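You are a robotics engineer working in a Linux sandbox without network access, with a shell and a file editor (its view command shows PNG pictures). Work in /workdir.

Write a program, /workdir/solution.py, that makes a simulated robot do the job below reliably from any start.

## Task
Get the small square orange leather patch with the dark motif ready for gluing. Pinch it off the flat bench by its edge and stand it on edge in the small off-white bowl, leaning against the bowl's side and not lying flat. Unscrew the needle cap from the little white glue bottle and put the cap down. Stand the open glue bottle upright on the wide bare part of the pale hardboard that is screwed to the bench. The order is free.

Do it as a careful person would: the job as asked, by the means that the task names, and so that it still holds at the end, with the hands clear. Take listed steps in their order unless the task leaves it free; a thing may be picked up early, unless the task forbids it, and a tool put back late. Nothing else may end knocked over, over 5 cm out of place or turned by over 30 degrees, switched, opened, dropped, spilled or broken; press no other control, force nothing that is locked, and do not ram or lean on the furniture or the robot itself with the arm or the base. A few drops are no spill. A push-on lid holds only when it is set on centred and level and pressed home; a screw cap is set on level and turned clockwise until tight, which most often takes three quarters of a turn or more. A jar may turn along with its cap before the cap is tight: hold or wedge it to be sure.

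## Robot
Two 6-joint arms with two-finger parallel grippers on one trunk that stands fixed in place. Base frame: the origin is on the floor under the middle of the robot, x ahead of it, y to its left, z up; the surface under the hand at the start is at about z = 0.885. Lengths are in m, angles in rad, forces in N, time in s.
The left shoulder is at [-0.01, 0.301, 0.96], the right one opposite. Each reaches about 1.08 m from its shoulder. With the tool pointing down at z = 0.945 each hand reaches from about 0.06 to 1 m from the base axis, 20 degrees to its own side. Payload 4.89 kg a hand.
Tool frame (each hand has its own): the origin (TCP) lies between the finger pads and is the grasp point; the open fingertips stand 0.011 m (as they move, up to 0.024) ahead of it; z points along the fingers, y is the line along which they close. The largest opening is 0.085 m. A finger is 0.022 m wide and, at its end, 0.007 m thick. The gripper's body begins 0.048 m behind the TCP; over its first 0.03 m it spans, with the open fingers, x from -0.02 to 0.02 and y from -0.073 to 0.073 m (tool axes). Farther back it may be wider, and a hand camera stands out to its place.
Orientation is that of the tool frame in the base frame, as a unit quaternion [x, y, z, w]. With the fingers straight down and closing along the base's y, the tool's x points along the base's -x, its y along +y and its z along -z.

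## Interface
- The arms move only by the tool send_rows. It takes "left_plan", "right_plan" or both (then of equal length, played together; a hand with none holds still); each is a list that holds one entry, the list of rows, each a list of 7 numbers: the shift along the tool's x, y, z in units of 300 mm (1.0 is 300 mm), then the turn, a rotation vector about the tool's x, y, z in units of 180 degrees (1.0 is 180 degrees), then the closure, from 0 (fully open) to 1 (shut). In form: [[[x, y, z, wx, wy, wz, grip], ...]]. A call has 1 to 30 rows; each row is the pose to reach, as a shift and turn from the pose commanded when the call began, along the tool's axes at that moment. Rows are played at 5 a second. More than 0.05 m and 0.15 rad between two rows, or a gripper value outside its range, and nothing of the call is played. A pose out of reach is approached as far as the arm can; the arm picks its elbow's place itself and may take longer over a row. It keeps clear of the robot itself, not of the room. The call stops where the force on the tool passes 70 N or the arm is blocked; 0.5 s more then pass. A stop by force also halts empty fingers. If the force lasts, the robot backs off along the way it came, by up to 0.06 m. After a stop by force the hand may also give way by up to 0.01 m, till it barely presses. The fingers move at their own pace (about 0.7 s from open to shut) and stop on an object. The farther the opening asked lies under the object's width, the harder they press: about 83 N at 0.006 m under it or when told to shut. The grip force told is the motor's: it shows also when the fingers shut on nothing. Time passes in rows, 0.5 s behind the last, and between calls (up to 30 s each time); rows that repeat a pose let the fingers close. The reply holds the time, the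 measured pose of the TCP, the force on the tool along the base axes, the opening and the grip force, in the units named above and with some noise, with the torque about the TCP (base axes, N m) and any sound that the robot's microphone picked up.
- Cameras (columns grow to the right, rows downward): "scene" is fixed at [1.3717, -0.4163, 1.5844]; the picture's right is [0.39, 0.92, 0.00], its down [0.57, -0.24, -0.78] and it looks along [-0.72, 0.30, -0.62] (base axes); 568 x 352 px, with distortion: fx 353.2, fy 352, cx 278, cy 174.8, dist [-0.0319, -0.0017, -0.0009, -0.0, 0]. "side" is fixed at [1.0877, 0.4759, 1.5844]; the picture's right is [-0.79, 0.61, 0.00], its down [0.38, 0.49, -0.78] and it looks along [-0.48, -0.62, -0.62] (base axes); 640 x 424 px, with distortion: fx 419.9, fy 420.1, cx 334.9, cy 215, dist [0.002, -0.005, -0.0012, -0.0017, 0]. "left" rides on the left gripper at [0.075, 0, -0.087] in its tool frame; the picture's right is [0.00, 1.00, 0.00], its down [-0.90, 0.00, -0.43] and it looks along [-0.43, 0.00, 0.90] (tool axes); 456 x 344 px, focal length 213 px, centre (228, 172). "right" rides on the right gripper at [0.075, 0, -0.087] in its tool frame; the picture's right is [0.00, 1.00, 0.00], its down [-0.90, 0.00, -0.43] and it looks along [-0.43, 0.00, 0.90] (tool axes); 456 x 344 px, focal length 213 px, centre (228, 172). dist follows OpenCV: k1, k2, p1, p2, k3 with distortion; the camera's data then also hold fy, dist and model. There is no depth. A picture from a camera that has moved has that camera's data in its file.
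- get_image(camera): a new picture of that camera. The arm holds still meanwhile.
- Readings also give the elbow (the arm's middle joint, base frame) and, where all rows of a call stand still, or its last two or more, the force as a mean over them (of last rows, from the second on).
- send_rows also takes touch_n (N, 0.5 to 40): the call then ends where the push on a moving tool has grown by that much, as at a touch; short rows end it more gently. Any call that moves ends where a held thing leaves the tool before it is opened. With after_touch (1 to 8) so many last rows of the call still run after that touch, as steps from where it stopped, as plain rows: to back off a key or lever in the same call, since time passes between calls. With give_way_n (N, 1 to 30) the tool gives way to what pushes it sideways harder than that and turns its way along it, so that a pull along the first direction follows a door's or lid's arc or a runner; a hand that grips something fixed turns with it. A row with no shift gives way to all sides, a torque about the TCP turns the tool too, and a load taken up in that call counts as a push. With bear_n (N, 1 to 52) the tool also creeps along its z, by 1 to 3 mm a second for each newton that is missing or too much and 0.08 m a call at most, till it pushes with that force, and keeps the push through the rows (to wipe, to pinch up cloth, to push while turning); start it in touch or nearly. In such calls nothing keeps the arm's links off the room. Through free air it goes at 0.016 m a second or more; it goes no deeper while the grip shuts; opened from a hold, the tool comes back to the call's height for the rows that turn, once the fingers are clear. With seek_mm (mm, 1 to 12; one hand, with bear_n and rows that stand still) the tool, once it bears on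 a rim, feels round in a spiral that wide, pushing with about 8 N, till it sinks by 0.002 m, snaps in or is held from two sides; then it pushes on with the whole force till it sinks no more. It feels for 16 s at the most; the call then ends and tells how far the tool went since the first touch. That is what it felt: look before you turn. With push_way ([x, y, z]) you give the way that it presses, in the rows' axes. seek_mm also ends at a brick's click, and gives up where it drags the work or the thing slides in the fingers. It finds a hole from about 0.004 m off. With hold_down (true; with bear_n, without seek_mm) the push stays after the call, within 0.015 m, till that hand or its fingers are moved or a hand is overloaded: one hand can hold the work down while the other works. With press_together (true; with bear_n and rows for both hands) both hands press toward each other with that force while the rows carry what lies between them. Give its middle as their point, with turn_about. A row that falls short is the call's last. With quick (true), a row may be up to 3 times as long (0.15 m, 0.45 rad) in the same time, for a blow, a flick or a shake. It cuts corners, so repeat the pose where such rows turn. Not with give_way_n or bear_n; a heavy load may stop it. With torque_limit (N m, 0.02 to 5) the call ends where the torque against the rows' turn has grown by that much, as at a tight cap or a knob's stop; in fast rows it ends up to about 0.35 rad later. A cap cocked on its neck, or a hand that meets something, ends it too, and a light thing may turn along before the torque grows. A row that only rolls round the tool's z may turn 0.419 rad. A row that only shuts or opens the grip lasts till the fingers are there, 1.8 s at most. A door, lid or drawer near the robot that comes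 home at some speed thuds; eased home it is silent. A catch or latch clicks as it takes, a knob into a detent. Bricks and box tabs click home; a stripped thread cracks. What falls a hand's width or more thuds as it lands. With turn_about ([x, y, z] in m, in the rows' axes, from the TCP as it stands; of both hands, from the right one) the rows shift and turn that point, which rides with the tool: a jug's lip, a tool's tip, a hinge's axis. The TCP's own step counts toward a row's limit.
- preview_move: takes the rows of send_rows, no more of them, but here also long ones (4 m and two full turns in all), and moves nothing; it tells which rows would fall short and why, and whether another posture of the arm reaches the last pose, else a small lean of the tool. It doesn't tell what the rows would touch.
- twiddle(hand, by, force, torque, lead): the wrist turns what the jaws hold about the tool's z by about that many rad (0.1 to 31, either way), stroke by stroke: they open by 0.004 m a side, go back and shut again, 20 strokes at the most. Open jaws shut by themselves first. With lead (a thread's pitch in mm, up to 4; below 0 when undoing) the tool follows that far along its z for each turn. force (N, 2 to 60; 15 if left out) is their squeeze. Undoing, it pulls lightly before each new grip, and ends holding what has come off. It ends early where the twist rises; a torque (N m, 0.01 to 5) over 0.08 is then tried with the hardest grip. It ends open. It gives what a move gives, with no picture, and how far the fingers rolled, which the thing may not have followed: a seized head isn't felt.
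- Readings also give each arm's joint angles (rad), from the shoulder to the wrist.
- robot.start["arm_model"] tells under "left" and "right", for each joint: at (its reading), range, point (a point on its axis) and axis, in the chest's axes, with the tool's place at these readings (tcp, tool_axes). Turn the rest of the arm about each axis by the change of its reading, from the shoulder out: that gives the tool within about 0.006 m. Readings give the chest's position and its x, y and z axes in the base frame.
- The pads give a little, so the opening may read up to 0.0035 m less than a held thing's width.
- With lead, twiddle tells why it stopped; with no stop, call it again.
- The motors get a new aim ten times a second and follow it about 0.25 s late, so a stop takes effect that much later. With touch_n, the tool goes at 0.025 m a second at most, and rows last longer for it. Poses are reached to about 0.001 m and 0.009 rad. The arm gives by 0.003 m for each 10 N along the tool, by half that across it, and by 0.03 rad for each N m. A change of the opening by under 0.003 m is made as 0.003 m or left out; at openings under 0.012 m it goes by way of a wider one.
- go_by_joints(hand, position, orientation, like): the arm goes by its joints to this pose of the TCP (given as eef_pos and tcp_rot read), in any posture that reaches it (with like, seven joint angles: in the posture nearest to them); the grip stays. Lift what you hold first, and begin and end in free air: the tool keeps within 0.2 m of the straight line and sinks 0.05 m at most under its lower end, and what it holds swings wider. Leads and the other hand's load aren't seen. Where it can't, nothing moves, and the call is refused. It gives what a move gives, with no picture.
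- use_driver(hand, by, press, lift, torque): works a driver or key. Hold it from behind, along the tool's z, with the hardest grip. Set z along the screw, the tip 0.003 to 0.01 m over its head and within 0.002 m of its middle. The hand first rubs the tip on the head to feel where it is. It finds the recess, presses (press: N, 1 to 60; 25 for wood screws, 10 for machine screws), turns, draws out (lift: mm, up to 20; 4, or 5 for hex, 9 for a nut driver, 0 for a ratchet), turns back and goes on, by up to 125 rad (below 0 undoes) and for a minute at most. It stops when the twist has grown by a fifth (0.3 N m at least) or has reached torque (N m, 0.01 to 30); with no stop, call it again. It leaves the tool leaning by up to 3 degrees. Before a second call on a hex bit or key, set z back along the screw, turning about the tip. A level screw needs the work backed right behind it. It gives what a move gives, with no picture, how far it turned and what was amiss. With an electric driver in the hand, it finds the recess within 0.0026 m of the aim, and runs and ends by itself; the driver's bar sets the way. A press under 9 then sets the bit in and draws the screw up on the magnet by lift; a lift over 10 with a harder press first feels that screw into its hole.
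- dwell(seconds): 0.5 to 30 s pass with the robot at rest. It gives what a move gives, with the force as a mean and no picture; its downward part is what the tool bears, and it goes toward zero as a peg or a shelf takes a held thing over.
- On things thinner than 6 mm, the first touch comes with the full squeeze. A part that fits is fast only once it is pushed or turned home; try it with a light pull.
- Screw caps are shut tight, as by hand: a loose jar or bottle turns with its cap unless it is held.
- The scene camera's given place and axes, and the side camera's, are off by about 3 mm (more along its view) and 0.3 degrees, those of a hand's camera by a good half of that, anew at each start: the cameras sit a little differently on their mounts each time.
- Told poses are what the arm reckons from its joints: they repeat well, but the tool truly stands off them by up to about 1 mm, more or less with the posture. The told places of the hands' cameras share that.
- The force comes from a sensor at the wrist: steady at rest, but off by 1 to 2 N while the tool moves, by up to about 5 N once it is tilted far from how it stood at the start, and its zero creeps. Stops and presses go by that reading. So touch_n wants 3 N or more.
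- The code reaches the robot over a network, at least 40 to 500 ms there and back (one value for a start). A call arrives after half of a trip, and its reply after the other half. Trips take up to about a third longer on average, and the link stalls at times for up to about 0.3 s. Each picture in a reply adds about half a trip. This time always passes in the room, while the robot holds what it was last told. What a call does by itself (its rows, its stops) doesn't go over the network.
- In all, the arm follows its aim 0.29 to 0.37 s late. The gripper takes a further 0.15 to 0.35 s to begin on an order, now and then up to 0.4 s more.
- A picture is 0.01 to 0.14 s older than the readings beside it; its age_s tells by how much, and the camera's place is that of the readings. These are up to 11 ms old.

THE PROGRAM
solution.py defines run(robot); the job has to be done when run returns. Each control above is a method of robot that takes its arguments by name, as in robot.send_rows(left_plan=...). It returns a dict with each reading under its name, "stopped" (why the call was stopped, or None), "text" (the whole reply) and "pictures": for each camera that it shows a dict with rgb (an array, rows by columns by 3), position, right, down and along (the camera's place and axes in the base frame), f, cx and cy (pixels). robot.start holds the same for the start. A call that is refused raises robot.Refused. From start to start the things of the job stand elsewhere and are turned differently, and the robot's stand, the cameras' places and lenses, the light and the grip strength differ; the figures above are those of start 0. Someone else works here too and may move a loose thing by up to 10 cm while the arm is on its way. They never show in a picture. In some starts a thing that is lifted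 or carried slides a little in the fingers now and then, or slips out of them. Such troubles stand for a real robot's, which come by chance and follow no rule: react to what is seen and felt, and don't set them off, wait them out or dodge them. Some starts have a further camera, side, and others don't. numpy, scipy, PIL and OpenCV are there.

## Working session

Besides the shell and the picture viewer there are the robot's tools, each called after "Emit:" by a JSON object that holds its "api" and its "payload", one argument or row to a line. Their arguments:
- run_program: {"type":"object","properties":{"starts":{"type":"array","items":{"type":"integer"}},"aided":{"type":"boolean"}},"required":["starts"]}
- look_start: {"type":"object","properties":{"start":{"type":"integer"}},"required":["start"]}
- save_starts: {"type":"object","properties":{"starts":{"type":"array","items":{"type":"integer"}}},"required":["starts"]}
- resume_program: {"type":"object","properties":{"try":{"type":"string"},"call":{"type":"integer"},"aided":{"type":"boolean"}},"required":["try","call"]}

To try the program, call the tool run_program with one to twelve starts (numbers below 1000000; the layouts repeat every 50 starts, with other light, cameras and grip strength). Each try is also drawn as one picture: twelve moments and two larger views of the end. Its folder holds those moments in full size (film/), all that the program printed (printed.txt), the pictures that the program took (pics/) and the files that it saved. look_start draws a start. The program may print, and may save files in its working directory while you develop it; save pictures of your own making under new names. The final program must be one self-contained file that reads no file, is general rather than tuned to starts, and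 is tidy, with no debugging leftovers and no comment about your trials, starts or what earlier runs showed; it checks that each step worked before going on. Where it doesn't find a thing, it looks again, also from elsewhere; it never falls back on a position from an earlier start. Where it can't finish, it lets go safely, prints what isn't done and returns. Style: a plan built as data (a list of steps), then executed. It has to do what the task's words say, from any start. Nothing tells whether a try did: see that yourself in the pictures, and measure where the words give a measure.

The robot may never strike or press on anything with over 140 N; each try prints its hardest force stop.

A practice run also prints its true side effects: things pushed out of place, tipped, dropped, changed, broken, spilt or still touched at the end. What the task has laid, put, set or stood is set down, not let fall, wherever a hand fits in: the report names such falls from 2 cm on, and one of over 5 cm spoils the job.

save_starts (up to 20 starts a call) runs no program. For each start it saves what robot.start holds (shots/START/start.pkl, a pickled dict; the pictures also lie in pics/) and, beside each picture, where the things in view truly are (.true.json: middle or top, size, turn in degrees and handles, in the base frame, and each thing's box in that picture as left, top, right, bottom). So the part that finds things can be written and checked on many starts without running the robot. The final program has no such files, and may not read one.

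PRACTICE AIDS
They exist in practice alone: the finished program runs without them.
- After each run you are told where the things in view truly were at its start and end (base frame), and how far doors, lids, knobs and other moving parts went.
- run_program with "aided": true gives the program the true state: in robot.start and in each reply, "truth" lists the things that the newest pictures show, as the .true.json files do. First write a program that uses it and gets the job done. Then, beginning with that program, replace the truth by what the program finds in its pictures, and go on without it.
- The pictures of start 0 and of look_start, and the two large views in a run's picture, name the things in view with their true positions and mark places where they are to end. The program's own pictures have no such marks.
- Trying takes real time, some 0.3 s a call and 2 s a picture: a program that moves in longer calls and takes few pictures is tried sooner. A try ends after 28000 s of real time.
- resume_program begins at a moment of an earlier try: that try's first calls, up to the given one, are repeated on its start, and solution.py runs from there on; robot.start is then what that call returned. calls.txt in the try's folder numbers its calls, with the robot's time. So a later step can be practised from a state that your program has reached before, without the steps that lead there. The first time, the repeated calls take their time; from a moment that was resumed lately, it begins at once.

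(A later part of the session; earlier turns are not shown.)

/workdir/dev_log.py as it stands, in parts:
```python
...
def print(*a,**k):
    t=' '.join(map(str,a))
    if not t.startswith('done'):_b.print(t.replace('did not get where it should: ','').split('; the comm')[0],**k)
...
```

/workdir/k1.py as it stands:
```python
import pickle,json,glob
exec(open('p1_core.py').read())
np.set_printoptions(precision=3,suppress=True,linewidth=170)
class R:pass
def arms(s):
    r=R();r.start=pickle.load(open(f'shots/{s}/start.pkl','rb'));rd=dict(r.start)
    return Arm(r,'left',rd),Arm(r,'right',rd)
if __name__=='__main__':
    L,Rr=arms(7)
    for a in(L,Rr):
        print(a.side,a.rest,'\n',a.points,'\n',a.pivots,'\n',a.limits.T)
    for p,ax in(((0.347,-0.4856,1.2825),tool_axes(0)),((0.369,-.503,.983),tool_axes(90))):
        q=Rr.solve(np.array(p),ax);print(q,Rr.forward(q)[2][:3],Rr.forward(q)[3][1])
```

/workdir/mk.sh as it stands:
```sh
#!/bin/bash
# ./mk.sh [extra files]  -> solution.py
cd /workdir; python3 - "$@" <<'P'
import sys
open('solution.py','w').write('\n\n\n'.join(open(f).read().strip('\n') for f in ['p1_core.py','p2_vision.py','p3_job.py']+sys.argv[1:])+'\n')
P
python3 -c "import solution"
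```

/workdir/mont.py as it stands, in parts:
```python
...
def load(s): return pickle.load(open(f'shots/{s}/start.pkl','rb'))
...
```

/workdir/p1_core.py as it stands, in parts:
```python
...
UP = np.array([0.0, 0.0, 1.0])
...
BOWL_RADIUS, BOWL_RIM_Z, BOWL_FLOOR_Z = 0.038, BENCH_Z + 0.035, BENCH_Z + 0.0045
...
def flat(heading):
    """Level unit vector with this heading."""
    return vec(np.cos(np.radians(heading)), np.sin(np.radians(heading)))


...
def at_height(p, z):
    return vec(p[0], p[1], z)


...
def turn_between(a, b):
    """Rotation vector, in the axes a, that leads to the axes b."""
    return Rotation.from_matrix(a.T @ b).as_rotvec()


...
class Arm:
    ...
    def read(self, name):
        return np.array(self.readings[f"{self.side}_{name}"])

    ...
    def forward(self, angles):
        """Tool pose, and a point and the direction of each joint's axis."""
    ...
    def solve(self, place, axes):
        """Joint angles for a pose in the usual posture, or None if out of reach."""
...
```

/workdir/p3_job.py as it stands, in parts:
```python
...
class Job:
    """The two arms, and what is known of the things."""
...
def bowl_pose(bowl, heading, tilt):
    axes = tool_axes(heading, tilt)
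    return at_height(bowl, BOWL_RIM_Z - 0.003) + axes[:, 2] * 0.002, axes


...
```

Emit:
{"api": "run_program", "payload": {
  "starts": [7,32,2,23,14,20,5,27],
  "aided": true
}}

```text
start 7: the program ran to its end; ended at 308 s after 142 calls; force stops 0; side effects: none; picture: runs/040_start7/film.png
truly, at the start (base frame, m): square leather patch middle [0.352, 0.118, 0.886], turned 2.0 degrees; dye dish middle [0.381, -0.46, 0.903], turned -108.0 degrees; glue bottle middle [0.888, 0.141, 0.923], turned -90.0 degrees; bare hardboard top [0.66, -0.375, 0.888], turned -90.0 degrees; rounded leather panel middle [0.646, 0.242, 0.896], turned -85.0 degrees; leather pocket strip middle [0.653, 0.084, 0.89], turned -86.0 degrees; leather pocket strip middle [0.656, 0.075, 0.892], turned -90.0 degrees; rounded leather panel middle [0.636, 0.256, 0.893], turned -86.0 degrees; rounded leather panel middle [0.63, 0.263, 0.891], turned -89.0 degrees; rounded leather panel middle [0.647, 0.247, 0.894], turned -83.0 degrees; leather pocket strip middle [0.665, 0.063, 0.894], turned -98.0 degrees; leather pocket strip middle [0.667, 0.062, 0.895], turned -98.0 degrees; camouflage wallet blank middle [0.678, -0.104, 0.892], turned -104.0 degrees; lever punch ram middle [0.66, -0.625, 1.066], slid to -0.0 (shut 0.0, open 0.036); rosette tooling stamp middle [0.625, -0.506, 0.893], turned -90.0 degrees; grid mat middle [0.729, 0.05, 0.889], turned -90.0 degrees
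truly, at the end (base frame, m): square leather patch middle [0.375, -0.485, 0.913], turned -25.0 degrees; dye dish middle [0.381, -0.461, 0.903], turned -111.0 degrees; glue bottle middle [0.888, 0.141, 0.923], turned -90.0 degrees; bare hardboard top [0.66, -0.375, 0.888], turned -90.0 degrees; lever punch ram middle [0.66, -0.625, 1.066], slid to -0.0 (shut 0.0, open 0.036); lever punch lever middle [0.688, -0.679, 1.221], turned to -0.0 degrees (shut 0.0, open 90.0); rosette tooling stamp middle [0.625, -0.506, 0.893], turned -90.0 degrees; rotary tool middle [0.626, 0.397, 0.9], turned -6.0 degrees; rounded leather panel middle [0.63, 0.263, 0.891], turned -89.0 degrees; rounded leather panel middle [0.636, 0.256, 0.893], turned -86.0 degrees; rounded leather panel middle [0.647, 0.247, 0.894], turned -83.0 degrees; rounded leather panel middle [0.646, 0.242, 0.896], turned -85.0 degrees; sanding drum middle [0.726, 0.385, 0.9], turned to 0.0 degrees (shut 0.0, open 360.0)
truly, parts that move: lever punch ram slides from 0 (shut) to 36 (open) mm: -0 at the start, -0 to -0 on the way, -0 at the end; sanding drum turns from 0 (shut) to 360 (open) degrees: 0 at the start, 0 to 0 on the way, 0 at the end; lever punch lever turns from 0 (shut) to 90 (open) degrees: -0 at the start, -0 to -0 on the way, -0 at the end; gauge lift key slides from 0 (shut) to 16 (open) mm: -0 at the start, -0 to -0 on the way, -0 at the end
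lean None 14 [shift r 0] [tip r 120] [shift r 0] lean 77 102 lean 77 102

start 32: the program ran to its end; ended at 246 s after 144 calls; force stops 0; side effects: dye dish was pushed out of place; picture: runs/040_start32/film.png
truly, at the start (base frame, m): square leather patch middle [0.285, 0.179, 0.886], turned 69.0 degrees; dye dish middle [0.316, -0.436, 0.903], turned -128.0 degrees; glue bottle middle [0.888, 0.141, 0.923], turned -90.0 degrees; bare hardboard top [0.66, -0.375, 0.888], turned -90.0 degrees; rounded leather panel middle [0.645, 0.242, 0.896], turned -85.0 degrees; rounded leather panel middle [0.636, 0.256, 0.893], turned -86.0 degrees; rounded leather panel middle [0.647, 0.247, 0.894], turned -83.0 degrees; rounded leather panel middle [0.63, 0.263, 0.891], turned -89.0 degrees; leather pocket strip middle [0.653, 0.084, 0.89], turned -86.0 degrees; leather pocket strip middle [0.656, 0.075, 0.892], turned -90.0 degrees; leather pocket strip middle [0.667, 0.063, 0.895], turned -98.0 degrees; leather pocket strip middle [0.665, 0.063, 0.894], turned -98.0 degrees; rotary tool switch middle [0.591, 0.401, 0.918], slid to 0.0 (shut 0.0, open 0.007); rotary tool middle [0.626, 0.397, 0.9], turned -6.0 degrees; grid mat middle [0.729, 0.05, 0.889], turned -90.0 degrees; sanding drum middle [0.726, 0.386, 0.9], turned to 0.0 degrees (shut 0.0, open 360.0)
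truly, at the end (base frame, m): square leather patch middle [0.323, -0.349, 0.898], turned -4.0 degrees; dye dish middle [0.323, -0.348, 0.903], turned -126.0 degrees; glue bottle middle [0.888, 0.141, 0.923], turned -90.0 degrees; bare hardboard top [0.66, -0.375, 0.888], turned -90.0 degrees; lever punch ram middle [0.66, -0.625, 1.066], slid to -0.0 (shut 0.0, open 0.036); lever punch lever middle [0.688, -0.679, 1.221], turned to -0.0 degrees (shut 0.0, open 90.0); rosette tooling stamp middle [0.625, -0.506, 0.893], turned -90.0 degrees; rotary tool middle [0.626, 0.397, 0.9], turned -6.0 degrees; rounded leather panel middle [0.63, 0.263, 0.891], turned -89.0 degrees; rounded leather panel middle [0.636, 0.256, 0.893], turned -86.0 degrees; rounded leather panel middle [0.647, 0.247, 0.894], turned -83.0 degrees; rounded leather panel middle [0.645, 0.242, 0.896], turned -85.0 degrees; sanding drum middle [0.726, 0.386, 0.9], turned to 0.0 degrees (shut 0.0, open 360.0)
truly, parts that move: rotary tool switch slides from 0 (shut) to 7 (open) mm: 0 at the start, 0 to 0 on the way, 0 at the end; sanding drum turns from 0 (shut) to 360 (open) degrees: 0 at the start, 0 to 0 on the way, 0 at the end; lever punch ram slides from 0 (shut) to 36 (open) mm: -0 at the start, -0 to -0 on the way, -0 at the end; lever punch lever turns from 0 (shut) to 90 (open) degrees: -0 at the start, -0 to -0 on the way, -0 at the end
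lean None 15 [shift r 210] [tip r 120] empty_bowl: a pose is out of the right arm's reach
lean None 15 [tip r 120] empty_bowl: a pose is out of the right arm's reach
lean None 15 [tip r 120] empty_bowl: a pose is out of the right arm's reach
lean None 15 [tip r 120] empty_bowl: a pose is out of the right arm's reach
lean None 15 [tip r 120] empty_bowl: a pose is out of the right arm's reach
lean None 15 [tip r 120] empty_bowl: a pose is out of the right arm's reach
lean None 15 [tip r 120] empty_bowl: a pose is out of the right arm's reach
lean None 15 lean None 15 [tip r 120] empty_bowl: a pose is out of the right arm's reach
lean None 15 [tip r 120] empty_bowl: a pose is out of the right arm's reach
lean None 15 [tip r 120] empty_bowl: a pose is out of the right arm's reach
lean None 15 [tip r 120] empty_bowl: a pose is out of the right arm's reach
lean None 15 [tip r 120] empty_bowl: a pose is out of the right arm's reach
lean None 15 [tip r 120] empty_bowl: a pose is out of the right arm's reach
lean None 15 [tip r 120] empty_bowl: a pose is out of the right arm's reach
lean None 15 [tip r 120] empty_bowl: a pose is out of the right arm's reach
lean None 15 NOT DONE: lean the patch in the bowl

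start 2: the program ran to its end; ended at 291 s after 124 calls; force stops 0; side effects: none; picture: runs/040_start2/film.png
truly, at the start (base frame, m): square leather patch middle [0.307, 0.011, 0.886], turned 118.0 degrees; dye dish middle [0.452, -0.217, 0.903], turned -86.0 degrees; glue bottle middle [0.938, 0.141, 0.923], turned -90.0 degrees; bare hardboard top [0.71, -0.375, 0.888], turned -90.0 degrees; camouflage wallet blank middle [0.728, -0.104, 0.892], turned -104.0 degrees; rounded leather panel middle [0.696, 0.242, 0.896], turned -85.0 degrees; rounded leather panel middle [0.68, 0.263, 0.891], turned -89.0 degrees; rounded leather panel middle [0.686, 0.256, 0.893], turned -86.0 degrees; rounded leather panel middle [0.697, 0.247, 0.894], turned -83.0 degrees; leather pocket strip middle [0.703, 0.084, 0.89], turned -86.0 degrees; leather pocket strip middle [0.706, 0.075, 0.892], turned -90.0 degrees; leather pocket strip middle [0.715, 0.063, 0.894], turned -98.0 degrees; leather pocket strip middle [0.717, 0.062, 0.895], turned -98.0 degrees; rosette tooling stamp middle [0.675, -0.506, 0.893], turned -90.0 degrees
truly, at the end (base frame, m): square leather patch middle [0.428, -0.227, 0.913], turned 124.0 degrees; dye dish middle [0.45, -0.218, 0.903], turned -85.0 degrees; glue bottle middle [0.938, 0.141, 0.923], turned -90.0 degrees; bare hardboard top [0.71, -0.375, 0.888], turned -90.0 degrees; lever punch ram middle [0.71, -0.625, 1.066], slid to -0.0 (shut 0.0, open 0.036); lever punch lever middle [0.738, -0.679, 1.221], turned to -0.0 degrees (shut 0.0, open 90.0); rosette tooling stamp middle [0.675, -0.506, 0.893], turned -90.0 degrees; rotary tool middle [0.676, 0.397, 0.9], turned -6.0 degrees
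truly, parts that move: lever punch ram slides from 0 (shut) to 36 (open) mm: -0 at the start, -0 to -0 on the way, -0 at the end; lever punch lever turns from 0 (shut) to 90 (open) degrees: -0 at the start, -0 to -0 on the way, -0 at the end
lean None 15 [tip r 135] empty_bowl: the right hand None
lean 80 78 lean 79 78

start 23: the program ran to its end; ended at 185 s after 113 calls; force stops 0; side effects: none; picture: runs/040_start23/film.png
truly, at the start (base frame, m): square leather patch middle [0.28, 0.017, 0.886], turned -92.0 degrees; dye dish middle [0.341, -0.476, 0.903], turned -175.0 degrees; glue bottle middle [0.938, 0.091, 0.923], turned -90.0 degrees; bare hardboard top [0.71, -0.425, 0.888], turned -90.0 degrees; rosette tooling stamp middle [0.675, -0.556, 0.893], turned -90.0 degrees; rounded leather panel middle [0.695, 0.192, 0.896], turned -85.0 degrees; rounded leather panel middle [0.68, 0.213, 0.891], turned -89.0 degrees; rounded leather panel middle [0.686, 0.206, 0.893], turned -86.0 degrees; lever punch ram middle [0.71, -0.675, 1.066], slid to -0.0 (shut 0.0, open 0.036); rounded leather panel middle [0.697, 0.197, 0.894], turned -83.0 degrees; leather pocket strip middle [0.703, 0.034, 0.89], turned -86.0 degrees; leather pocket strip middle [0.706, 0.025, 0.892], turned -90.0 degrees; leather pocket strip middle [0.715, 0.013, 0.894], turned -98.0 degrees; leather pocket strip middle [0.717, 0.012, 0.895], turned -98.0 degrees; camouflage wallet blank middle [0.728, -0.154, 0.892], turned -104.0 degrees; rotary tool middle [0.676, 0.347, 0.9], turned -6.0 degrees
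truly, at the end (base frame, m): square leather patch middle [0.341, -0.477, 0.898], turned -154.0 degrees; dye dish middle [0.341, -0.476, 0.903], turned -175.0 degrees; glue bottle middle [0.938, 0.091, 0.923], turned -90.0 degrees; bare hardboard top [0.71, -0.425, 0.888], turned -90.0 degrees; lever punch ram middle [0.71, -0.675, 1.066], slid to -0.0 (shut 0.0, open 0.036); rosette tooling stamp middle [0.675, -0.556, 0.893], turned -90.0 degrees; rotary tool middle [0.676, 0.347, 0.9], turned -6.0 degrees; lever punch lever middle [0.738, -0.729, 1.221], turned to -0.0 degrees (shut 0.0, open 90.0)
truly, parts that move: lever punch ram slides from 0 (shut) to 36 (open) mm: -0 at the start, -0 to -0 on the way, -0 at the end; lever punch lever turns from 0 (shut) to 90 (open) degrees: -0 at the start, -0 to -0 on the way, -0 at the end
lean None 15 [shift r 90] empty_bowl: a pose is out of the right arm's reach
lean None 15 [shift r 90] empty_bowl: a pose is out of the right arm's reach
lean None 15 [shift r 90] empty_bowl: a pose is out of the right arm's reach
lean None 15 [shift r 90] empty_bowl: a pose is out of the right arm's reach
lean None 15 [shift r 90] empty_bowl: a pose is out of the right arm's reach
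lean None 15 [shift r 90] empty_bowl: a pose is out of the right arm's reach
lean None 15 [shift r 90] empty_bowl: a pose is out of the right arm's reach
lean None 15 lean None 15 [shift r 90] empty_bowl: a pose is out of the right arm's reach
lean None 15 [shift r 90] empty_bowl: a pose is out of the right arm's reach
lean None 15 [shift r 90] empty_bowl: a pose is out of the right arm's reach
lean None 15 [shift r 90] empty_bowl: a pose is out of the right arm's reach
lean None 15 [shift r 90] empty_bowl: a pose is out of the right arm's reach
lean None 15 [shift r 90] empty_bowl: a pose is out of the right arm's reach
lean None 15 [shift r 90] empty_bowl: a pose is out of the right arm's reach
lean None 15 [shift r 90] empty_bowl: a pose is out of the right arm's reach
lean None 15 NOT DONE: lean the patch in the bowl

start 14: the program ran to its end; ended at 192 s after 103 calls; force stops 0; side effects: none; picture: runs/040_start14/film.png
truly, at the start (base frame, m): square leather patch middle [0.284, 0.02, 0.886], turned -178.0 degrees; dye dish middle [0.277, -0.161, 0.903], turned 32.0 degrees; glue bottle middle [0.888, 0.141, 0.923], turned -90.0 degrees; bare hardboard top [0.66, -0.375, 0.888], turned -90.0 degrees; rounded leather panel middle [0.646, 0.242, 0.896], turned -85.0 degrees; rounded leather panel middle [0.636, 0.256, 0.893], turned -86.0 degrees; rounded leather panel middle [0.63, 0.263, 0.891], turned -89.0 degrees; rounded leather panel middle [0.647, 0.247, 0.894], turned -83.0 degrees; rotary tool switch middle [0.591, 0.401, 0.918], slid to 0.0 (shut 0.0, open 0.007); rotary tool middle [0.626, 0.397, 0.9], turned -6.0 degrees; leather pocket strip middle [0.653, 0.084, 0.89], turned -86.0 degrees; leather pocket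 strip middle [0.656, 0.075, 0.892], turned -90.0 degrees; leather pocket strip middle [0.667, 0.062, 0.895], turned -98.0 degrees; leather pocket strip middle [0.665, 0.063, 0.894], turned -98.0 degrees; camouflage wallet blank middle [0.678, -0.104, 0.892], turned -104.0 degrees; sanding drum middle [0.726, 0.385, 0.9], turned to 0.0 degrees (shut 0.0, open 360.0)
truly, at the end (base frame, m): square leather patch middle [0.289, -0.185, 0.912], turned 53.0 degrees; dye dish middle [0.277, -0.164, 0.903], turned 31.0 degrees; glue bottle middle [0.888, 0.141, 0.923], turned -90.0 degrees; bare hardboard top [0.66, -0.375, 0.888], turned -90.0 degrees; lever punch ram middle [0.66, -0.625, 1.066], slid to -0.0 (shut 0.0, open 0.036); rotary tool switch middle [0.591, 0.401, 0.918], slid to 0.0 (shut 0.0, open 0.007); lever punch lever middle [0.688, -0.679, 1.221], turned to -0.0 degrees (shut 0.0, open 90.0); rosette tooling stamp middle [0.625, -0.506, 0.893], turned -90.0 degrees; rotary tool middle [0.626, 0.397, 0.9], turned -6.0 degrees; rounded leather panel middle [0.63, 0.263, 0.891], turned -89.0 degrees; rounded leather panel middle [0.636, 0.256, 0.893], turned -86.0 degrees; rounded leather panel middle [0.647, 0.247, 0.894], turned -83.0 degrees; rounded leather panel middle [0.646, 0.242, 0.896], turned -85.0 degrees
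truly, parts that move: rotary tool switch slides from 0 (shut) to 7 (open) mm: 0 at the start, 0 to 0 on the way, 0 at the end; sanding drum turns from 0 (shut) to 360 (open) degrees: 0 at the start, 0 to 0 on the way, 0 at the end; lever punch ram slides from 0 (shut) to 36 (open) mm: -0 at the start, -0 to -0 on the way, -0 at the end; lever punch lever turns from 0 (shut) to 90 (open) degrees: -0 at the start, -0 to -0 on the way, -0 at the end
lean None 16 [tip r 300] lean 73 72 lean 72 72

start 20: the program ran to its end; ended at 229 s after 113 calls; force stops 0; side effects: none; picture: runs/040_start20/film.png
truly, at the start (base frame, m): square leather patch middle [0.343, -0.281, 0.886], turned -138.0 degrees; dye dish middle [0.478, -0.154, 0.903], turned -158.0 degrees; glue bottle middle [0.938, 0.141, 0.923], turned -90.0 degrees; bare hardboard top [0.71, -0.375, 0.888], turned -90.0 degrees; rounded leather panel middle [0.695, 0.242, 0.896], turned -85.0 degrees; rounded leather panel middle [0.68, 0.263, 0.891], turned -89.0 degrees; rounded leather panel middle [0.686, 0.256, 0.893], turned -86.0 degrees; rounded leather panel middle [0.697, 0.247, 0.894], turned -83.0 degrees; lever punch ram middle [0.71, -0.625, 1.066], slid to -0.0 (shut 0.0, open 0.036); rosette tooling stamp middle [0.675, -0.506, 0.893], turned -90.0 degrees; leather pocket strip middle [0.703, 0.084, 0.89], turned -86.0 degrees; leather pocket strip middle [0.706, 0.075, 0.892], turned -90.0 degrees; rotary tool switch middle [0.641, 0.401, 0.918], slid to 0.0 (shut 0.0, open 0.007); leather pocket strip middle [0.715, 0.063, 0.894], turned -98.0 degrees; leather pocket strip middle [0.717, 0.063, 0.895], turned -98.0 degrees
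truly, at the end (base frame, m): square leather patch middle [0.446, -0.183, 0.912], turned 172.0 degrees; dye dish middle [0.434, -0.203, 0.903], turned -150.0 degrees; glue bottle middle [0.938, 0.141, 0.923], turned -90.0 degrees; bare hardboard top [0.71, -0.375, 0.888], turned -90.0 degrees; lever punch ram middle [0.71, -0.625, 1.066], slid to -0.0 (shut 0.0, open 0.036); rotary tool switch middle [0.641, 0.401, 0.918], slid to 0.0 (shut 0.0, open 0.007); lever punch lever middle [0.738, -0.679, 1.221], turned to -0.0 degrees (shut 0.0, open 90.0); rosette tooling stamp middle [0.675, -0.506, 0.893], turned -90.0 degrees; rotary tool middle [0.676, 0.397, 0.9], turned -6.0 degrees
truly, parts that move: lever punch ram slides from 0 (shut) to 36 (open) mm: -0 at the start, -0 to -0 on the way, -0 at the end; rotary tool switch slides from 0 (shut) to 7 (open) mm: 0 at the start, 0 to 0 on the way, 0 at the end; lever punch lever turns from 0 (shut) to 90 (open) degrees: -0 at the start, -0 to -0 on the way, -0 at the end
lean None 14 [tip r 135] empty_bowl: the right hand None
lean 74 73 lean 74 73

start 5: the program ran to its end; ended at 456 s after 233 calls; force stops 0; side effects: none; picture: runs/040_start5/film.png
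truly, at the start (base frame, m): square leather patch middle [0.345, -0.091, 0.886], turned 29.0 degrees; dye dish middle [0.456, -0.138, 0.903], turned -60.0 degrees; glue bottle middle [0.938, 0.141, 0.923], turned -90.0 degrees; bare hardboard top [0.71, -0.375, 0.888], turned -90.0 degrees; rounded leather panel middle [0.696, 0.242, 0.896], turned -85.0 degrees; rounded leather panel middle [0.686, 0.256, 0.893], turned -86.0 degrees; rounded leather panel middle [0.68, 0.263, 0.891], turned -89.0 degrees; rounded leather panel middle [0.697, 0.247, 0.894], turned -83.0 degrees; leather pocket strip middle [0.703, 0.084, 0.89], turned -86.0 degrees; leather pocket strip middle [0.706, 0.075, 0.892], turned -90.0 degrees; leather pocket strip middle [0.715, 0.063, 0.894], turned -98.0 degrees; leather pocket strip middle [0.717, 0.062, 0.895], turned -98.0 degrees; rotary tool switch middle [0.641, 0.401, 0.918], slid to 0.0 (shut 0.0, open 0.007); rotary tool middle [0.676, 0.397, 0.9], turned -6.0 degrees; camouflage wallet blank middle [0.728, -0.104, 0.892], turned -104.0 degrees; grid mat middle [0.779, 0.05, 0.889], turned -90.0 degrees
truly, at the end (base frame, m): square leather patch middle [0.467, -0.078, 0.913], turned 35.0 degrees; dye dish middle [0.448, -0.062, 0.903], turned -49.0 degrees; glue bottle middle [0.938, 0.141, 0.923], turned -90.0 degrees; bare hardboard top [0.71, -0.375, 0.888], turned -90.0 degrees; lever punch ram middle [0.71, -0.625, 1.066], slid to -0.0 (shut 0.0, open 0.036); rotary tool switch middle [0.641, 0.401, 0.918], slid to 0.0 (shut 0.0, open 0.007); lever punch lever middle [0.738, -0.679, 1.221], turned to -0.0 degrees (shut 0.0, open 90.0); rosette tooling stamp middle [0.675, -0.506, 0.893], turned -90.0 degrees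; rotary tool middle [0.676, 0.397, 0.9], turned -6.0 degrees
truly, parts that move: rotary tool switch slides from 0 (shut) to 7 (open) mm: 0 at the start, 0 to 0 on the way, 0 at the end; lever punch ram slides from 0 (shut) to 36 (open) mm: -0 at the start, -0 to -0 on the way, -0 at the end; lever punch lever turns from 0 (shut) to 90 (open) degrees: -0 at the start, -0 to -0 on the way, -0 at the end
lean None 19 [tip r 150] empty_bowl: the right hand None
pinch_patch: there is no room to pinch the patch
carry_patch: the bowl is no longer where it was seen
pinch_patch: the left hand stopped in row 7 (left hand): the held thing left the tool
lean 78 102 lean 78 102

start 27: the program ran to its end; ended at 223 s after 114 calls; force stops 0; side effects: none; picture: runs/040_start27/film.png
truly, at the start (base frame, m): square leather patch middle [0.401, -0.09, 0.886], turned -179.0 degrees; dye dish middle [0.512, -0.374, 0.903], turned 111.0 degrees; glue bottle middle [0.988, 0.091, 0.923], turned -90.0 degrees; bare hardboard top [0.76, -0.425, 0.888], turned -90.0 degrees; rounded leather panel middle [0.73, 0.213, 0.891], turned -89.0 degrees; rounded leather panel middle [0.736, 0.206, 0.893], turned -86.0 degrees; rounded leather panel middle [0.745, 0.192, 0.896], turned -85.0 degrees; rounded leather panel middle [0.747, 0.197, 0.894], turned -83.0 degrees; leather pocket strip middle [0.753, 0.034, 0.89], turned -86.0 degrees; leather pocket strip middle [0.756, 0.025, 0.892], turned -90.0 degrees; leather pocket strip middle [0.765, 0.013, 0.894], turned -98.0 degrees; leather pocket strip middle [0.767, 0.012, 0.895], turned -98.0 degrees
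truly, at the end (base frame, m): square leather patch middle [0.533, -0.391, 0.912], turned 72.0 degrees; dye dish middle [0.515, -0.375, 0.903], turned 100.0 degrees; glue bottle middle [0.988, 0.091, 0.923], turned -90.0 degrees; bare hardboard top [0.76, -0.425, 0.888], turned -90.0 degrees; lever punch ram middle [0.76, -0.675, 1.066], slid to -0.0 (shut 0.0, open 0.036)
truly, parts that move: lever punch ram slides from 0 (shut) to 36 (open) mm: -0 at the start, -0 to -0 on the way, -0 at the end; lever punch lever turns from 0 (shut) to 90 (open) degrees: -0 at the start, -0 to -0 on the way, -0 at the end; top drawer slides from 0 (shut) to 475 (open) mm: 0 at the start, 0 to 0 on the way, 0 at the end
lean None 15 [tip r 240] [shift r 0] lean 74 73 lean 74 73
```

```bash
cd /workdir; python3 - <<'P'
import json
for r in (2,20,5,14,27,7):
    M=json.load(open(f'runs/040_start{r}/moves.json'));print(r)
    k=[i for i,m in enumerate(M) if m[1]=='move_bowl']
    for m in M[k[0]:k[-1]+5] if r in(2,20,5) else []:print(m[0],m[1],m[3],m[4],(m[5] or '')[11:60],*m[6:])
P
cat k4.py k5.py off.py
```

```text
2
107.2 move_bowl r 1  [0.3997, -0.4597, 1.1999] 0.0851 0.1 [-0.1, 0.2, -0.2]
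111.0 move_bowl r 14  [0.4425, -0.3546, 1.1202] 0.0851 0.1 [-1.3, -2.0, 0.6]
114.9 move_bowl r 14  [0.4855, -0.2498, 1.0397] 0.0851 0.2 [-2.6, -2.9, 1.0]
116.5 move_bowl r 3  [0.4854, -0.2504, 0.9657] 0.0851 0.0 [-2.5, -2.2, -0.1]
121.5 move_bowl r 19  [0.45, -0.2145, 0.9154] 0.0851 0.0 [-1.3, -2.0, 0.1]
123.2 move_bowl r 1  [0.4502, -0.2148, 0.9156] 0.0756 40.6 [-2.6, -2.3, 4.6]
124.9 move_bowl r 3  [0.4502, -0.2149, 0.9156] 0.0756 40.6 [-1.4, -2.2, 3.1]
126.8 move_bowl r 4  [0.4502, -0.2149, 0.9353] 0.0756 41.1 [-1.9, -1.7, -1.5]
129.8 move_bowl r 10  [0.4088, -0.1724, 0.9352] 0.0756 40.8 [-2.0, -2.8, -0.9]
134.1 move_bowl r 16  [0.409, -0.1732, 0.9355] 0.0756 40.3 [-0.2, 0.6, -1.0]
137.4 move_bowl r 15  [0.4099, -0.1747, 0.9364] 0.0756 40.5 [0.4, 2.3, -1.2]
138.7 move_bowl r 4  [0.41, -0.1748, 0.9362] 0.0756 40.8 [0.2, 2.2, -1.0]
140.3 let_go r 3  [0.41, -0.175, 0.9818] 0.0756 40.2 [0.8, 2.5, -1.3]
145.4 let_go r 20  [0.4504, -0.2147, 0.9823] 0.0756 40.8 [-1.8, -2.3, -1.3]
146.9 let_go r 2  [0.4499, -0.2148, 0.9454] 0.0756 41.0 [-2.4, -2.2, -0.5]
148.6 let_go r 3  [0.4507, -0.2154, 0.9261] 0.0756 40.6 [-1.6, -2.6, -0.7]
20
88.0 move_bowl r 1  [0.4992, -0.1464, 1.0001] 0.0848 0.0 [0.6, 0.5, 0.0]
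89.4 move_bowl r 2  [0.4991, -0.1465, 1.0405] 0.0848 0.1 [0.6, 0.6, 0.0]
92.9 move_bowl r 13  [0.5048, -0.1673, 1.0397] 0.0848 0.0 [-0.1, -0.1, 1.3]
96.4 move_bowl r 13  [0.5101, -0.189, 1.0405] 0.0848 0.0 [0.0, -0.7, 2.3]
97.9 move_bowl r 3  [0.5108, -0.1887, 0.965] 0.0848 0.1 [-0.3, -0.4, 2.9]
102.7 move_bowl r 19  [0.4756, -0.154, 0.9157] 0.0848 0.0 [-0.1, -0.7, 2.9]
104.4 move_bowl r 1  [0.4758, -0.1542, 0.916] 0.0752 33.9 [0.6, -1.1, 3.7]
105.9 move_bowl r 3  [0.4758, -0.1542, 0.916] 0.0752 33.2 [0.1, -1.3, 4.2]
107.7 move_bowl r 4  [0.4745, -0.1531, 0.9348] 0.0752 33.3 [0.0, -0.9, 1.6]
110.6 move_bowl r 10  [0.4336, -0.111, 0.9352] 0.0752 33.4 [-0.2, -0.8, 1.8]
114.7 move_bowl r 16  [0.434, -0.1132, 0.9355] 0.0752 31.3 [0.2, 0.8, -1.4]
118.1 move_bowl r 15  [0.4351, -0.113, 0.9361] 0.0752 31.6 [-1.1, 0.9, -2.1]
119.2 move_bowl r 4  [0.4351, -0.113, 0.9362] 0.0752 31.9 [-1.2, 0.8, -2.2]
120.7 let_go r 3  [0.4351, -0.1131, 0.9819] 0.0743 27.6 [-1.4, 1.1, -2.7]
125.8 let_go r 21  [0.4757, -0.1533, 0.9826] 0.0743 27.5 [-0.4, -0.6, 1.8]
127.2 let_go r 2  [0.4754, -0.154, 0.945] 0.0743 27.6 [-0.4, -0.8, 2.0]
128.7 let_go r 3  [0.4752, -0.1539, 0.9259] 0.0743 27.8 [-0.4, -0.2, 1.9]
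5
80.0 move_bowl r 1  [0.4738, -0.0505, 0.9996] 0.0848 0.1 [0.1, 0.9, -0.9]
81.4 move_bowl r 3  [0.4738, -0.0505, 1.0403] 0.0848 0.1 [0.0, 1.1, -1.0]
85.0 move_bowl r 14  [0.483, -0.0659, 1.0404] 0.0848 0.0 [-1.1, 0.7, 0.9]
88.6 move_bowl r 14  [0.4914, -0.084, 1.0397] 0.0848 0.0 [-1.0, 2.4, 2.8]
90.0 move_bowl r 3  [0.4913, -0.0831, 0.9653] 0.0848 0.0 [-0.8, 2.1, 2.6]
94.4 move_bowl r 18  [0.4493, -0.0583, 0.9159] 0.0848 0.1 [-0.5, 1.9, 2.5]
96.6 move_bowl r 1  [0.4494, -0.0585, 0.9153] 0.074 43.5 [-0.5, 1.6, 2.4]
98.0 move_bowl r 3  [0.4494, -0.0585, 0.9153] 0.074 43.5 [-0.7, 1.4, 2.4]
99.6 move_bowl r 4  [0.4483, -0.0586, 0.9355] 0.074 43.5 [-0.9, 2.0, 1.6]
102.5 move_bowl r 10  [0.3975, -0.0285, 0.9355] 0.074 44.0 [-0.6, 1.0, 1.8]
106.5 move_bowl r 16  [0.3983, -0.0289, 0.9356] 0.0736 43.0 [-0.4, 0.7, -2.5]
109.5 move_bowl r 15  [0.3993, -0.0306, 0.9358] 0.0736 42.9 [-0.8, 0.4, -5.0]
110.7 move_bowl r 8  [0.3994, -0.0306, 0.9358] 0.0736 42.8 [-0.8, 0.5, -5.3]
112.1 let_go r 3  [0.3993, -0.0303, 0.9823] 0.0736 42.0 [-0.5, 0.3, -5.9]
116.8 let_go r 20  [0.4486, -0.0584, 0.9816] 0.0732 39.0 [-0.7, 1.6, 1.4]
118.0 let_go r 2  [0.4483, -0.0585, 0.9462] 0.0732 39.2 [-1.3, 1.1, 2.2]
120.2 let_go r 7  [0.4491, -0.0579, 0.9253] 0.0732 38.9 [-1.7, 1.4, 1.8]
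14
27
7
from k1 import *
exec(open('p2_vision.py').read());exec(open('p3_job.py').read())
def setup(s):
    T={}
    for f in glob.glob(f'/workdir/shots/{s}/**/*.true.json',recursive=True):
        d=json.load(open(f));d=d if isinstance(d,list) else d.get('things',d)
        for t in d:T[t['name']]=t
    r=R();r.start=pickle.load(open(f'shots/{s}/start.pkl','rb'));job=Job(r);h=T['bare hardboard']
    job.corner=at_height(np.array(h.get('top') or h.get('centre'))+vec(-.17,.10),MAT_Z);job.spot=job.corner+SPOTS[0]
    for a in job.arms:a.bench_edge=job.corner[0]+BENCH_EDGE
    job.bowl=at_height(T['dye dish']['centre'],BOWL_RIM_Z);job.T=T
    return job
if __name__=='__main__':
  for s in (7,18,32):
    job=setup(s);g=job.bowl
    for a in job.arms:
      for tilt,up in((45,0),(25,0),(0,0),(-40,.02),(-72,.02)):
        print(s,a.side[0],'%3d'%tilt,' '.join('%3d'%max(-99,1e3*a.room(g+UP*up,tool_axes(h,tilt),job.obstacles(bowl=False))) for h in range(0,360,15)))
from k4 import *
import time
for s in range(40):
    job=setup(s);job.bowl_home=job.bowl;t=time.time()
    middle = vec(job.corner[0] + STRIP_MIDDLE + 0.03, -0.08, BOWL_RIM_Z)
    places = np.linspace(job.bowl, middle, int(apart(job.bowl, middle) / 0.05) + 2)
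    place = next((place for place in places if best_tipping(job, place)), None)
    if place is None:print(s,'NONE');continue
    b=best_tipping(job,place);r=''
    if apart(place,job.bowl)>0:
        r=[round(1e3*max(room_with_bowl(job,a,h,[(job.bowl,0,tl),(place,0,tl)]) for a in job.arms for h in range(0,360,30))) for tl in(0,30)]
    print(s,'%d'%(1e3*apart(place,job.bowl)),b[0].side[0],b[1],r,'%.0fs'%(time.time()-t),end=' | ')
import pickle,json,numpy as np
exec(open('p1_core.py').read())
class Fake:
    def __init__(s,n): s.start=pickle.load(open(f'shots/{n}/start.pkl','rb'))
def arms(n=0):
    r=Fake(n);rd=dict(r.start);return Arm(r,'left',rd),Arm(r,'right',rd)
def things(n):
    T={}
    for c in('scene','side','left','right'):
        try:
            for t in json.load(open(f'shots/{n}/pics/000_{c}.true.json'))['things']:T[t['name']]=t
        except FileNotFoundError:pass
    return T
```

```bash
cd /workdir && grep -n "124.9 s\|137.4 s\|134.1 s" runs/040_start2/calls.txt; cat > dev_prev.py <<'P'
def run(robot):
    robot.start['arm_model']=robot.start.get('arm_model') or __import__('pickle').load(open('/workdir/shots/2/start.pkl','rb'))['arm_model']
    job=Job(robot);R=job.right;R.closure=1-.069/.085
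    start,sa=R.pose;print(R.read('joint angles'))
    def prev(poses):
        rows=[np.r_[sa.T@(p-start)/.3,turn_between(sa,a)/np.pi,R.closure].tolist() for p,a in poses]
        r=robot.preview_move(right_plan=[rows]);print({k:v for k,v in r.items() if k not in('pictures','truth') and 'left' not in k})
    b=at_height(start,BOWL_RIM_Z);a=b+flat(135)*.06
    P=lambda b,l,t:(bowl_pose(b,135,t)[0]+UP*l,bowl_pose(b,135,t)[1])
    prev([P(b,.02,45),P(a,.02,45),P(a,.02,-15),P(a,.02,-50),P(a,.02,-60),P(a,.02,-72),P(a,.035,-72),P(b,.035,45)])
    prev([P(b,.02,45),P(a,.02,45)])
    for t in(-15,-50,-60,-72):print(t,R.solve(*P(a,.02,t)).round(2),R.forward(R.solve(*P(a,.02,t)))[2][2:].round(2).tolist())
P
./mk.sh dev_prev.py
```

```text
55:55 124.9 s send_rows
58:58 134.1 s send_rows
59:59 137.4 s send_rows
```

Emit:
{"api": "resume_program", "payload": {
  "try": "040_start2",
  "call": 55,
  "aided": true
}}

```text
start 2: the program ran to its end; ended at 126 s after 2 calls; force stops 0; side effects: dye dish is still touched; picture: runs/041_start2/film.png
truly, at the start (base frame, m): square leather patch middle [0.307, 0.011, 0.886], turned 118.0 degrees; dye dish middle [0.452, -0.217, 0.903], turned -86.0 degrees; glue bottle middle [0.938, 0.141, 0.923], turned -90.0 degrees; bare hardboard top [0.71, -0.375, 0.888], turned -90.0 degrees; camouflage wallet blank middle [0.728, -0.104, 0.892], turned -104.0 degrees; rounded leather panel middle [0.696, 0.242, 0.896], turned -85.0 degrees; rounded leather panel middle [0.68, 0.263, 0.891], turned -89.0 degrees; rounded leather panel middle [0.686, 0.256, 0.893], turned -86.0 degrees; rounded leather panel middle [0.697, 0.247, 0.894], turned -83.0 degrees; leather pocket strip middle [0.703, 0.084, 0.89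], turned -86.0 degrees; leather pocket strip middle [0.706, 0.075, 0.892], turned -90.0 degrees; leather pocket strip middle [0.715, 0.063, 0.894], turned -98.0 degrees; leather pocket strip middle [0.717, 0.062, 0.895], turned -98.0 degrees; rosette tooling stamp middle [0.675, -0.506, 0.893], turned -90.0 degrees
truly, at the end (base frame, m): square leather patch middle [0.454, -0.217, 0.898], turned 115.0 degrees; dye dish middle [0.452, -0.217, 0.903], turned -86.0 degrees; glue bottle middle [0.938, 0.141, 0.923], turned -90.0 degrees; bare hardboard top [0.71, -0.375, 0.888], turned -90.0 degrees; camouflage wallet blank middle [0.728, -0.104, 0.892], turned -104.0 degrees; rosette tooling stamp middle [0.675, -0.506, 0.893], turned -90.0 degrees; leather pocket strip middle [0.715, 0.063, 0.894], turned -98.0 degrees; leather pocket strip middle [0.717, 0.062, 0.895], turned -98.0 degrees; leather pocket strip middle [0.706, 0.075, 0.892], turned -90.0 degrees; leather pocket strip middle [0.703, 0.084, 0.89], turned -86.0 degrees; rotary tool middle [0.676, 0.397, 0.9], turned -6.0 degrees; grid mat middle [0.779, 0.05, 0.889], turned -90.0 degrees
truly, parts that move: lever punch ram slides from 0 (shut) to 36 (open) mm: -0 at the start, -0 to -0 on the way, -0 at the end; lever punch lever turns from 0 (shut) to 90 (open) degrees: -0 at the start, -0 to -0 on the way, -0 at the end
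[-0.098  0.236  0.     1.946  1.529  1.107 -2.615]
{'stopped': None, 'text': "right hand would fall short: row 6, 7, 8 (row 6: the arm would meet the robot's body; short by 0.0 m and 0.175 rad; another posture of the arm reaches the last pose)", 'right hand would fall short': "row 6, 7, 8 (row 6: the arm would meet the robot's body; short by 0.0 m and 0.175 rad; another posture of the arm reaches the last pose)"}
{'stopped': None, 'text': 'every row is in reach', 'every row is in reach': ''}
-15 [ 0.44 -0.05  0.    2.23  2.27  1.82 -1.93] [[0.04, -0.42, 1.38], [0.33, -0.29, 1.16], [0.27, -0.17, 1.16], [0.38, -0.15, 1.07]]
-50 [ 0.73  0.14  0.    2.29  2.49  2.44 -1.65] [[0.1, -0.38, 1.38], [0.29, -0.2, 1.09], [0.2, -0.11, 1.09], [0.33, -0.1, 1.03]]
-60 [ 0.79  0.22  0.    2.3   2.5   2.62 -1.56] [[0.12, -0.35, 1.38], [0.28, -0.19, 1.06], [0.19, -0.1, 1.06], [0.32, -0.09, 1.01]]
-72 [ 0.84  0.31  0.    2.29  2.44  2.82 -1.4 ] [[0.14, -0.32, 1.36], [0.28, -0.17, 1.03], [0.18, -0.08, 1.03], [0.31, -0.08, 0.98]]
```

```bash
cd /workdir; python3 - <<'P'
import json
M=json.load(open('runs/040_start5/moves.json'));L=json.load(open('runs/040_start5/log.json'))
ev=[(m[0],'M',m[1],m[3],(m[5] or '')[11:50],[round(x,3) for x in m[6]],m[7],m[8]) for m in M if 120<m[0]<400 and m[1] in('drag_patch','let_go','carry_patch','lean_patch')]
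for l in L:
    if 120<l['t']<400:
        T=l['truth'];p=T.get('square leather patch',{});b=T.get('dye dish',{})
        ev.append((round(l['t'],1),'L',l['via'][0],l['side'][0],[round(x,2) for x in l['p']],[(f[0][5:9],None if f[1] is None else 1) for f in l['found']],p.get('centre'),p.get('yaw'),b.get('centre',[0,0])[:2]))
for e in sorted(ev,key=lambda e:e[0]):print(*e)
P
```

```text
120.2 M let_go r  [0.449, -0.058, 0.925] 0.0732 38.9
122.3 M let_go r row 8 (right hand): the force on the to [0.449, -0.058, 0.918] 0.0732 39.3
123.9 M let_go r  [0.449, -0.059, 0.918] 0.0852 0.2
126.9 M let_go r  [0.486, -0.08, 0.96] 0.0852 0.0
135.6 L look_into_bowl r [0.42, -0.02, 1.0] [('bowl', None)] [0.405, 0.068, 0.886] -9.0 [0.447, -0.06]
140.6 L lookouts r [0.35, -0.33, 1.28] [('bowl', 1)] [0.405, 0.068, 0.886] -9.0 [0.447, -0.06]
144.9 L look_into_bowl r [0.47, -0.05, 1.0] [('bowl', 1), ('er_i', 1)] [0.405, 0.068, 0.886] -9.0 [0.447, -0.06]
150.2 L lookouts r [0.35, -0.33, 1.28] [('bowl', 1), ('flat', None)] [0.405, 0.068, 0.886] -9.0 [0.447, -0.06]
156.7 L lookouts l [0.35, 0.15, 1.28] [('flat', 1)] [0.405, 0.068, 0.886] -9.0 [0.447, -0.06]
162.6 M drag_patch r  [0.399, -0.46, 1.201] 0.0 55.1
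166.9 M drag_patch r  [0.403, 0.069, 1.039] 0.0 55.2
169.1 M drag_patch r  [0.405, 0.069, 0.951] 0.0 55.0
172.1 M drag_patch r  [0.405, 0.069, 0.914] 0.0 55.5
174.4 M drag_patch r row 9 (right hand): the force on the to [0.405, 0.069, 0.91] 0.0 62.8
178.4 M drag_patch r  [0.464, 0.068, 0.91] 0.0 62.6
181.2 M drag_patch r  [0.464, 0.068, 0.969] 0.0 55.6
186.7 L lookouts r [0.35, -0.33, 1.28] [('bowl', 1), ('flat', None)] [0.444, 0.068, 0.886] -10.0 [0.447, -0.06]
193.5 L lookouts l [0.35, 0.15, 1.28] [('flat', 1)] [0.444, 0.068, 0.886] -10.0 [0.447, -0.06]
197.7 L look_into_bowl l [0.47, -0.05, 1.0] [('bowl', 1), ('er_i', 1)] [0.444, 0.068, 0.886] -10.0 [0.447, -0.06]
207.7 L lookouts r [0.35, -0.33, 1.28] [('bowl', 1), ('flat', None)] [0.444, 0.068, 0.886] -10.0 [0.447, -0.06]
214.5 L lookouts l [0.35, 0.15, 1.28] [('flat', 1)] [0.444, 0.068, 0.886] -10.0 [0.447, -0.06]
219.6 M drag_patch r  [0.4, -0.46, 1.2] 0.0 55.5
224.0 M drag_patch r  [0.442, 0.068, 1.039] 0.0 55.5
226.2 M drag_patch r  [0.445, 0.068, 0.95] 0.0 55.5
229.0 M drag_patch r  [0.445, 0.068, 0.915] 0.0 55.1
231.2 M drag_patch r row 8 (right hand): the force on the to [0.445, 0.068, 0.91] 0.0 63.3
235.2 M drag_patch r  [0.474, 0.12, 0.91] 0.0 62.9
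238.0 M drag_patch r  [0.474, 0.12, 0.969] 0.0 54.9
243.8 L lookouts r [0.35, -0.33, 1.28] [('bowl', 1), ('flat', None)] [0.464, 0.103, 0.886] -10.0 [0.447, -0.06]
250.6 L lookouts l [0.35, 0.15, 1.28] [('flat', 1)] [0.464, 0.103, 0.886] -10.0 [0.447, -0.06]
258.1 L look_again l [0.48, 0.08, 0.96] [('flat', 1)] [0.464, 0.103, 0.886] -10.0 [0.447, -0.06]
260.7 L look_again l [0.48, 0.08, 0.92] [('flat', 1)] [0.464, 0.103, 0.886] -10.0 [0.447, -0.06]
266.0 L look_again l [0.48, 0.08, 0.91] [('flat', 1)] [0.464, 0.103, 0.886] -10.0 [0.447, -0.06]
276.2 M carry_patch l  [0.479, 0.082, 0.982] 0.042 6.7
278.9 L hover_by_bowl l [0.46, -0.08, 1.0] [('held', 1), ('bowl', 1)] [0.464, -0.097, 0.969] 16.0 [0.447, -0.06]
278.9 L lower_into_bowl l [0.46, -0.08, 1.0] [('held', 1)] [0.464, -0.097, 0.969] 16.0 [0.447, -0.06]
282.2 L lower_into_bowl l [0.45, -0.06, 0.98] [('held', 1), ('is_a', 1)] [0.453, -0.074, 0.954] 17.0 [0.447, -0.06]
285.0 L lower_into_bowl l [0.45, -0.06, 0.94] [('held', 1)] [0.455, -0.075, 0.915] 17.0 [0.447, -0.06]
287.8 L hover_by_bowl l [0.46, -0.08, 1.0] [('held', 1), ('bowl', None)] [0.465, -0.094, 0.97] 16.0 [0.447, -0.06]
290.8 L hover_by_bowl l [0.38, -0.0, 1.0] [('held', 1), ('bowl', None)] [0.393, -0.014, 0.97] 36.0 [0.447, -0.06]
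294.5 L hover_by_bowl l [0.55, -0.15, 1.0] [('held', 1), ('bowl', None)] [0.56, -0.156, 0.969] 36.0 [0.447, -0.06]
297.6 L hover_by_bowl l [0.47, -0.08, 1.0] [('held', 1), ('bowl', None)] [0.477, -0.085, 0.971] 36.0 [0.447, -0.06]
300.8 L hover_by_bowl l [0.38, -0.01, 1.0] [('held', 1), ('bowl', None)] [0.392, -0.015, 0.97] 36.0 [0.447, -0.06]
304.6 L hover_by_bowl l [0.55, -0.15, 1.0] [('held', 1), ('bowl', None)] [0.56, -0.157, 0.97] 36.0 [0.447, -0.06]
307.7 L hover_by_bowl l [0.47, -0.07, 1.0] [('held', 1), ('bowl', None)] [0.477, -0.084, 0.97] 36.0 [0.447, -0.06]
310.8 L hover_by_bowl l [0.38, -0.0, 1.0] [('held', 1), ('bowl', None)] [0.393, -0.014, 0.97] 36.0 [0.447, -0.06]
315.6 M let_go l  [0.478, 0.083, 0.983] 0.042 6.3
317.0 M let_go l  [0.48, 0.083, 0.936] 0.042 6.5
318.4 M let_go l  [0.479, 0.083, 0.916] 0.042 6.5
320.7 M let_go l row 9 (left hand): the force on the too [0.479, 0.083, 0.907] 0.042 6.0
322.1 M let_go l  [0.479, 0.083, 0.907] 0.0536 0.0
325.1 M let_go l  [0.509, 0.044, 0.941] 0.0536 0.0
330.6 L look_into_bowl l [0.47, -0.08, 1.0] [('bowl', 1), ('er_i', 1)] [0.463, 0.104, 0.886] -12.0 [0.447, -0.06]
339.3 L lookouts r [0.35, -0.33, 1.28] [('bowl', 1), ('flat', None)] [0.463, 0.104, 0.886] -12.0 [0.447, -0.06]
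346.2 L lookouts l [0.35, 0.15, 1.28] [('flat', 1)] [0.463, 0.104, 0.886] -12.0 [0.447, -0.06]
354.5 L look_again l [0.48, 0.08, 0.96] [('flat', 1)] [0.463, 0.104, 0.886] -12.0 [0.447, -0.06]
357.1 L look_again l [0.48, 0.08, 0.92] [('flat', 1)] [0.463, 0.104, 0.886] -12.0 [0.447, -0.06]
362.3 L look_again l [0.48, 0.08, 0.91] [('flat', 1)] [0.463, 0.104, 0.886] -12.0 [0.447, -0.06]
370.0 M let_go l  [0.479, 0.083, 0.924] 0.054 0.0
372.8 M let_go l  [0.507, 0.043, 0.959] 0.054 0.2
378.2 L look_into_bowl l [0.46, -0.08, 1.0] [('bowl', 1), ('er_i', 1)] [0.463, 0.104, 0.886] -13.0 [0.447, -0.06]
386.8 L lookouts r [0.35, -0.33, 1.28] [('bowl', 1), ('flat', None)] [0.463, 0.104, 0.886] -13.0 [0.447, -0.06]
393.7 L lookouts l [0.35, 0.15, 1.28] [('flat', 1)] [0.463, 0.104, 0.886] -13.0 [0.447, -0.06]
```

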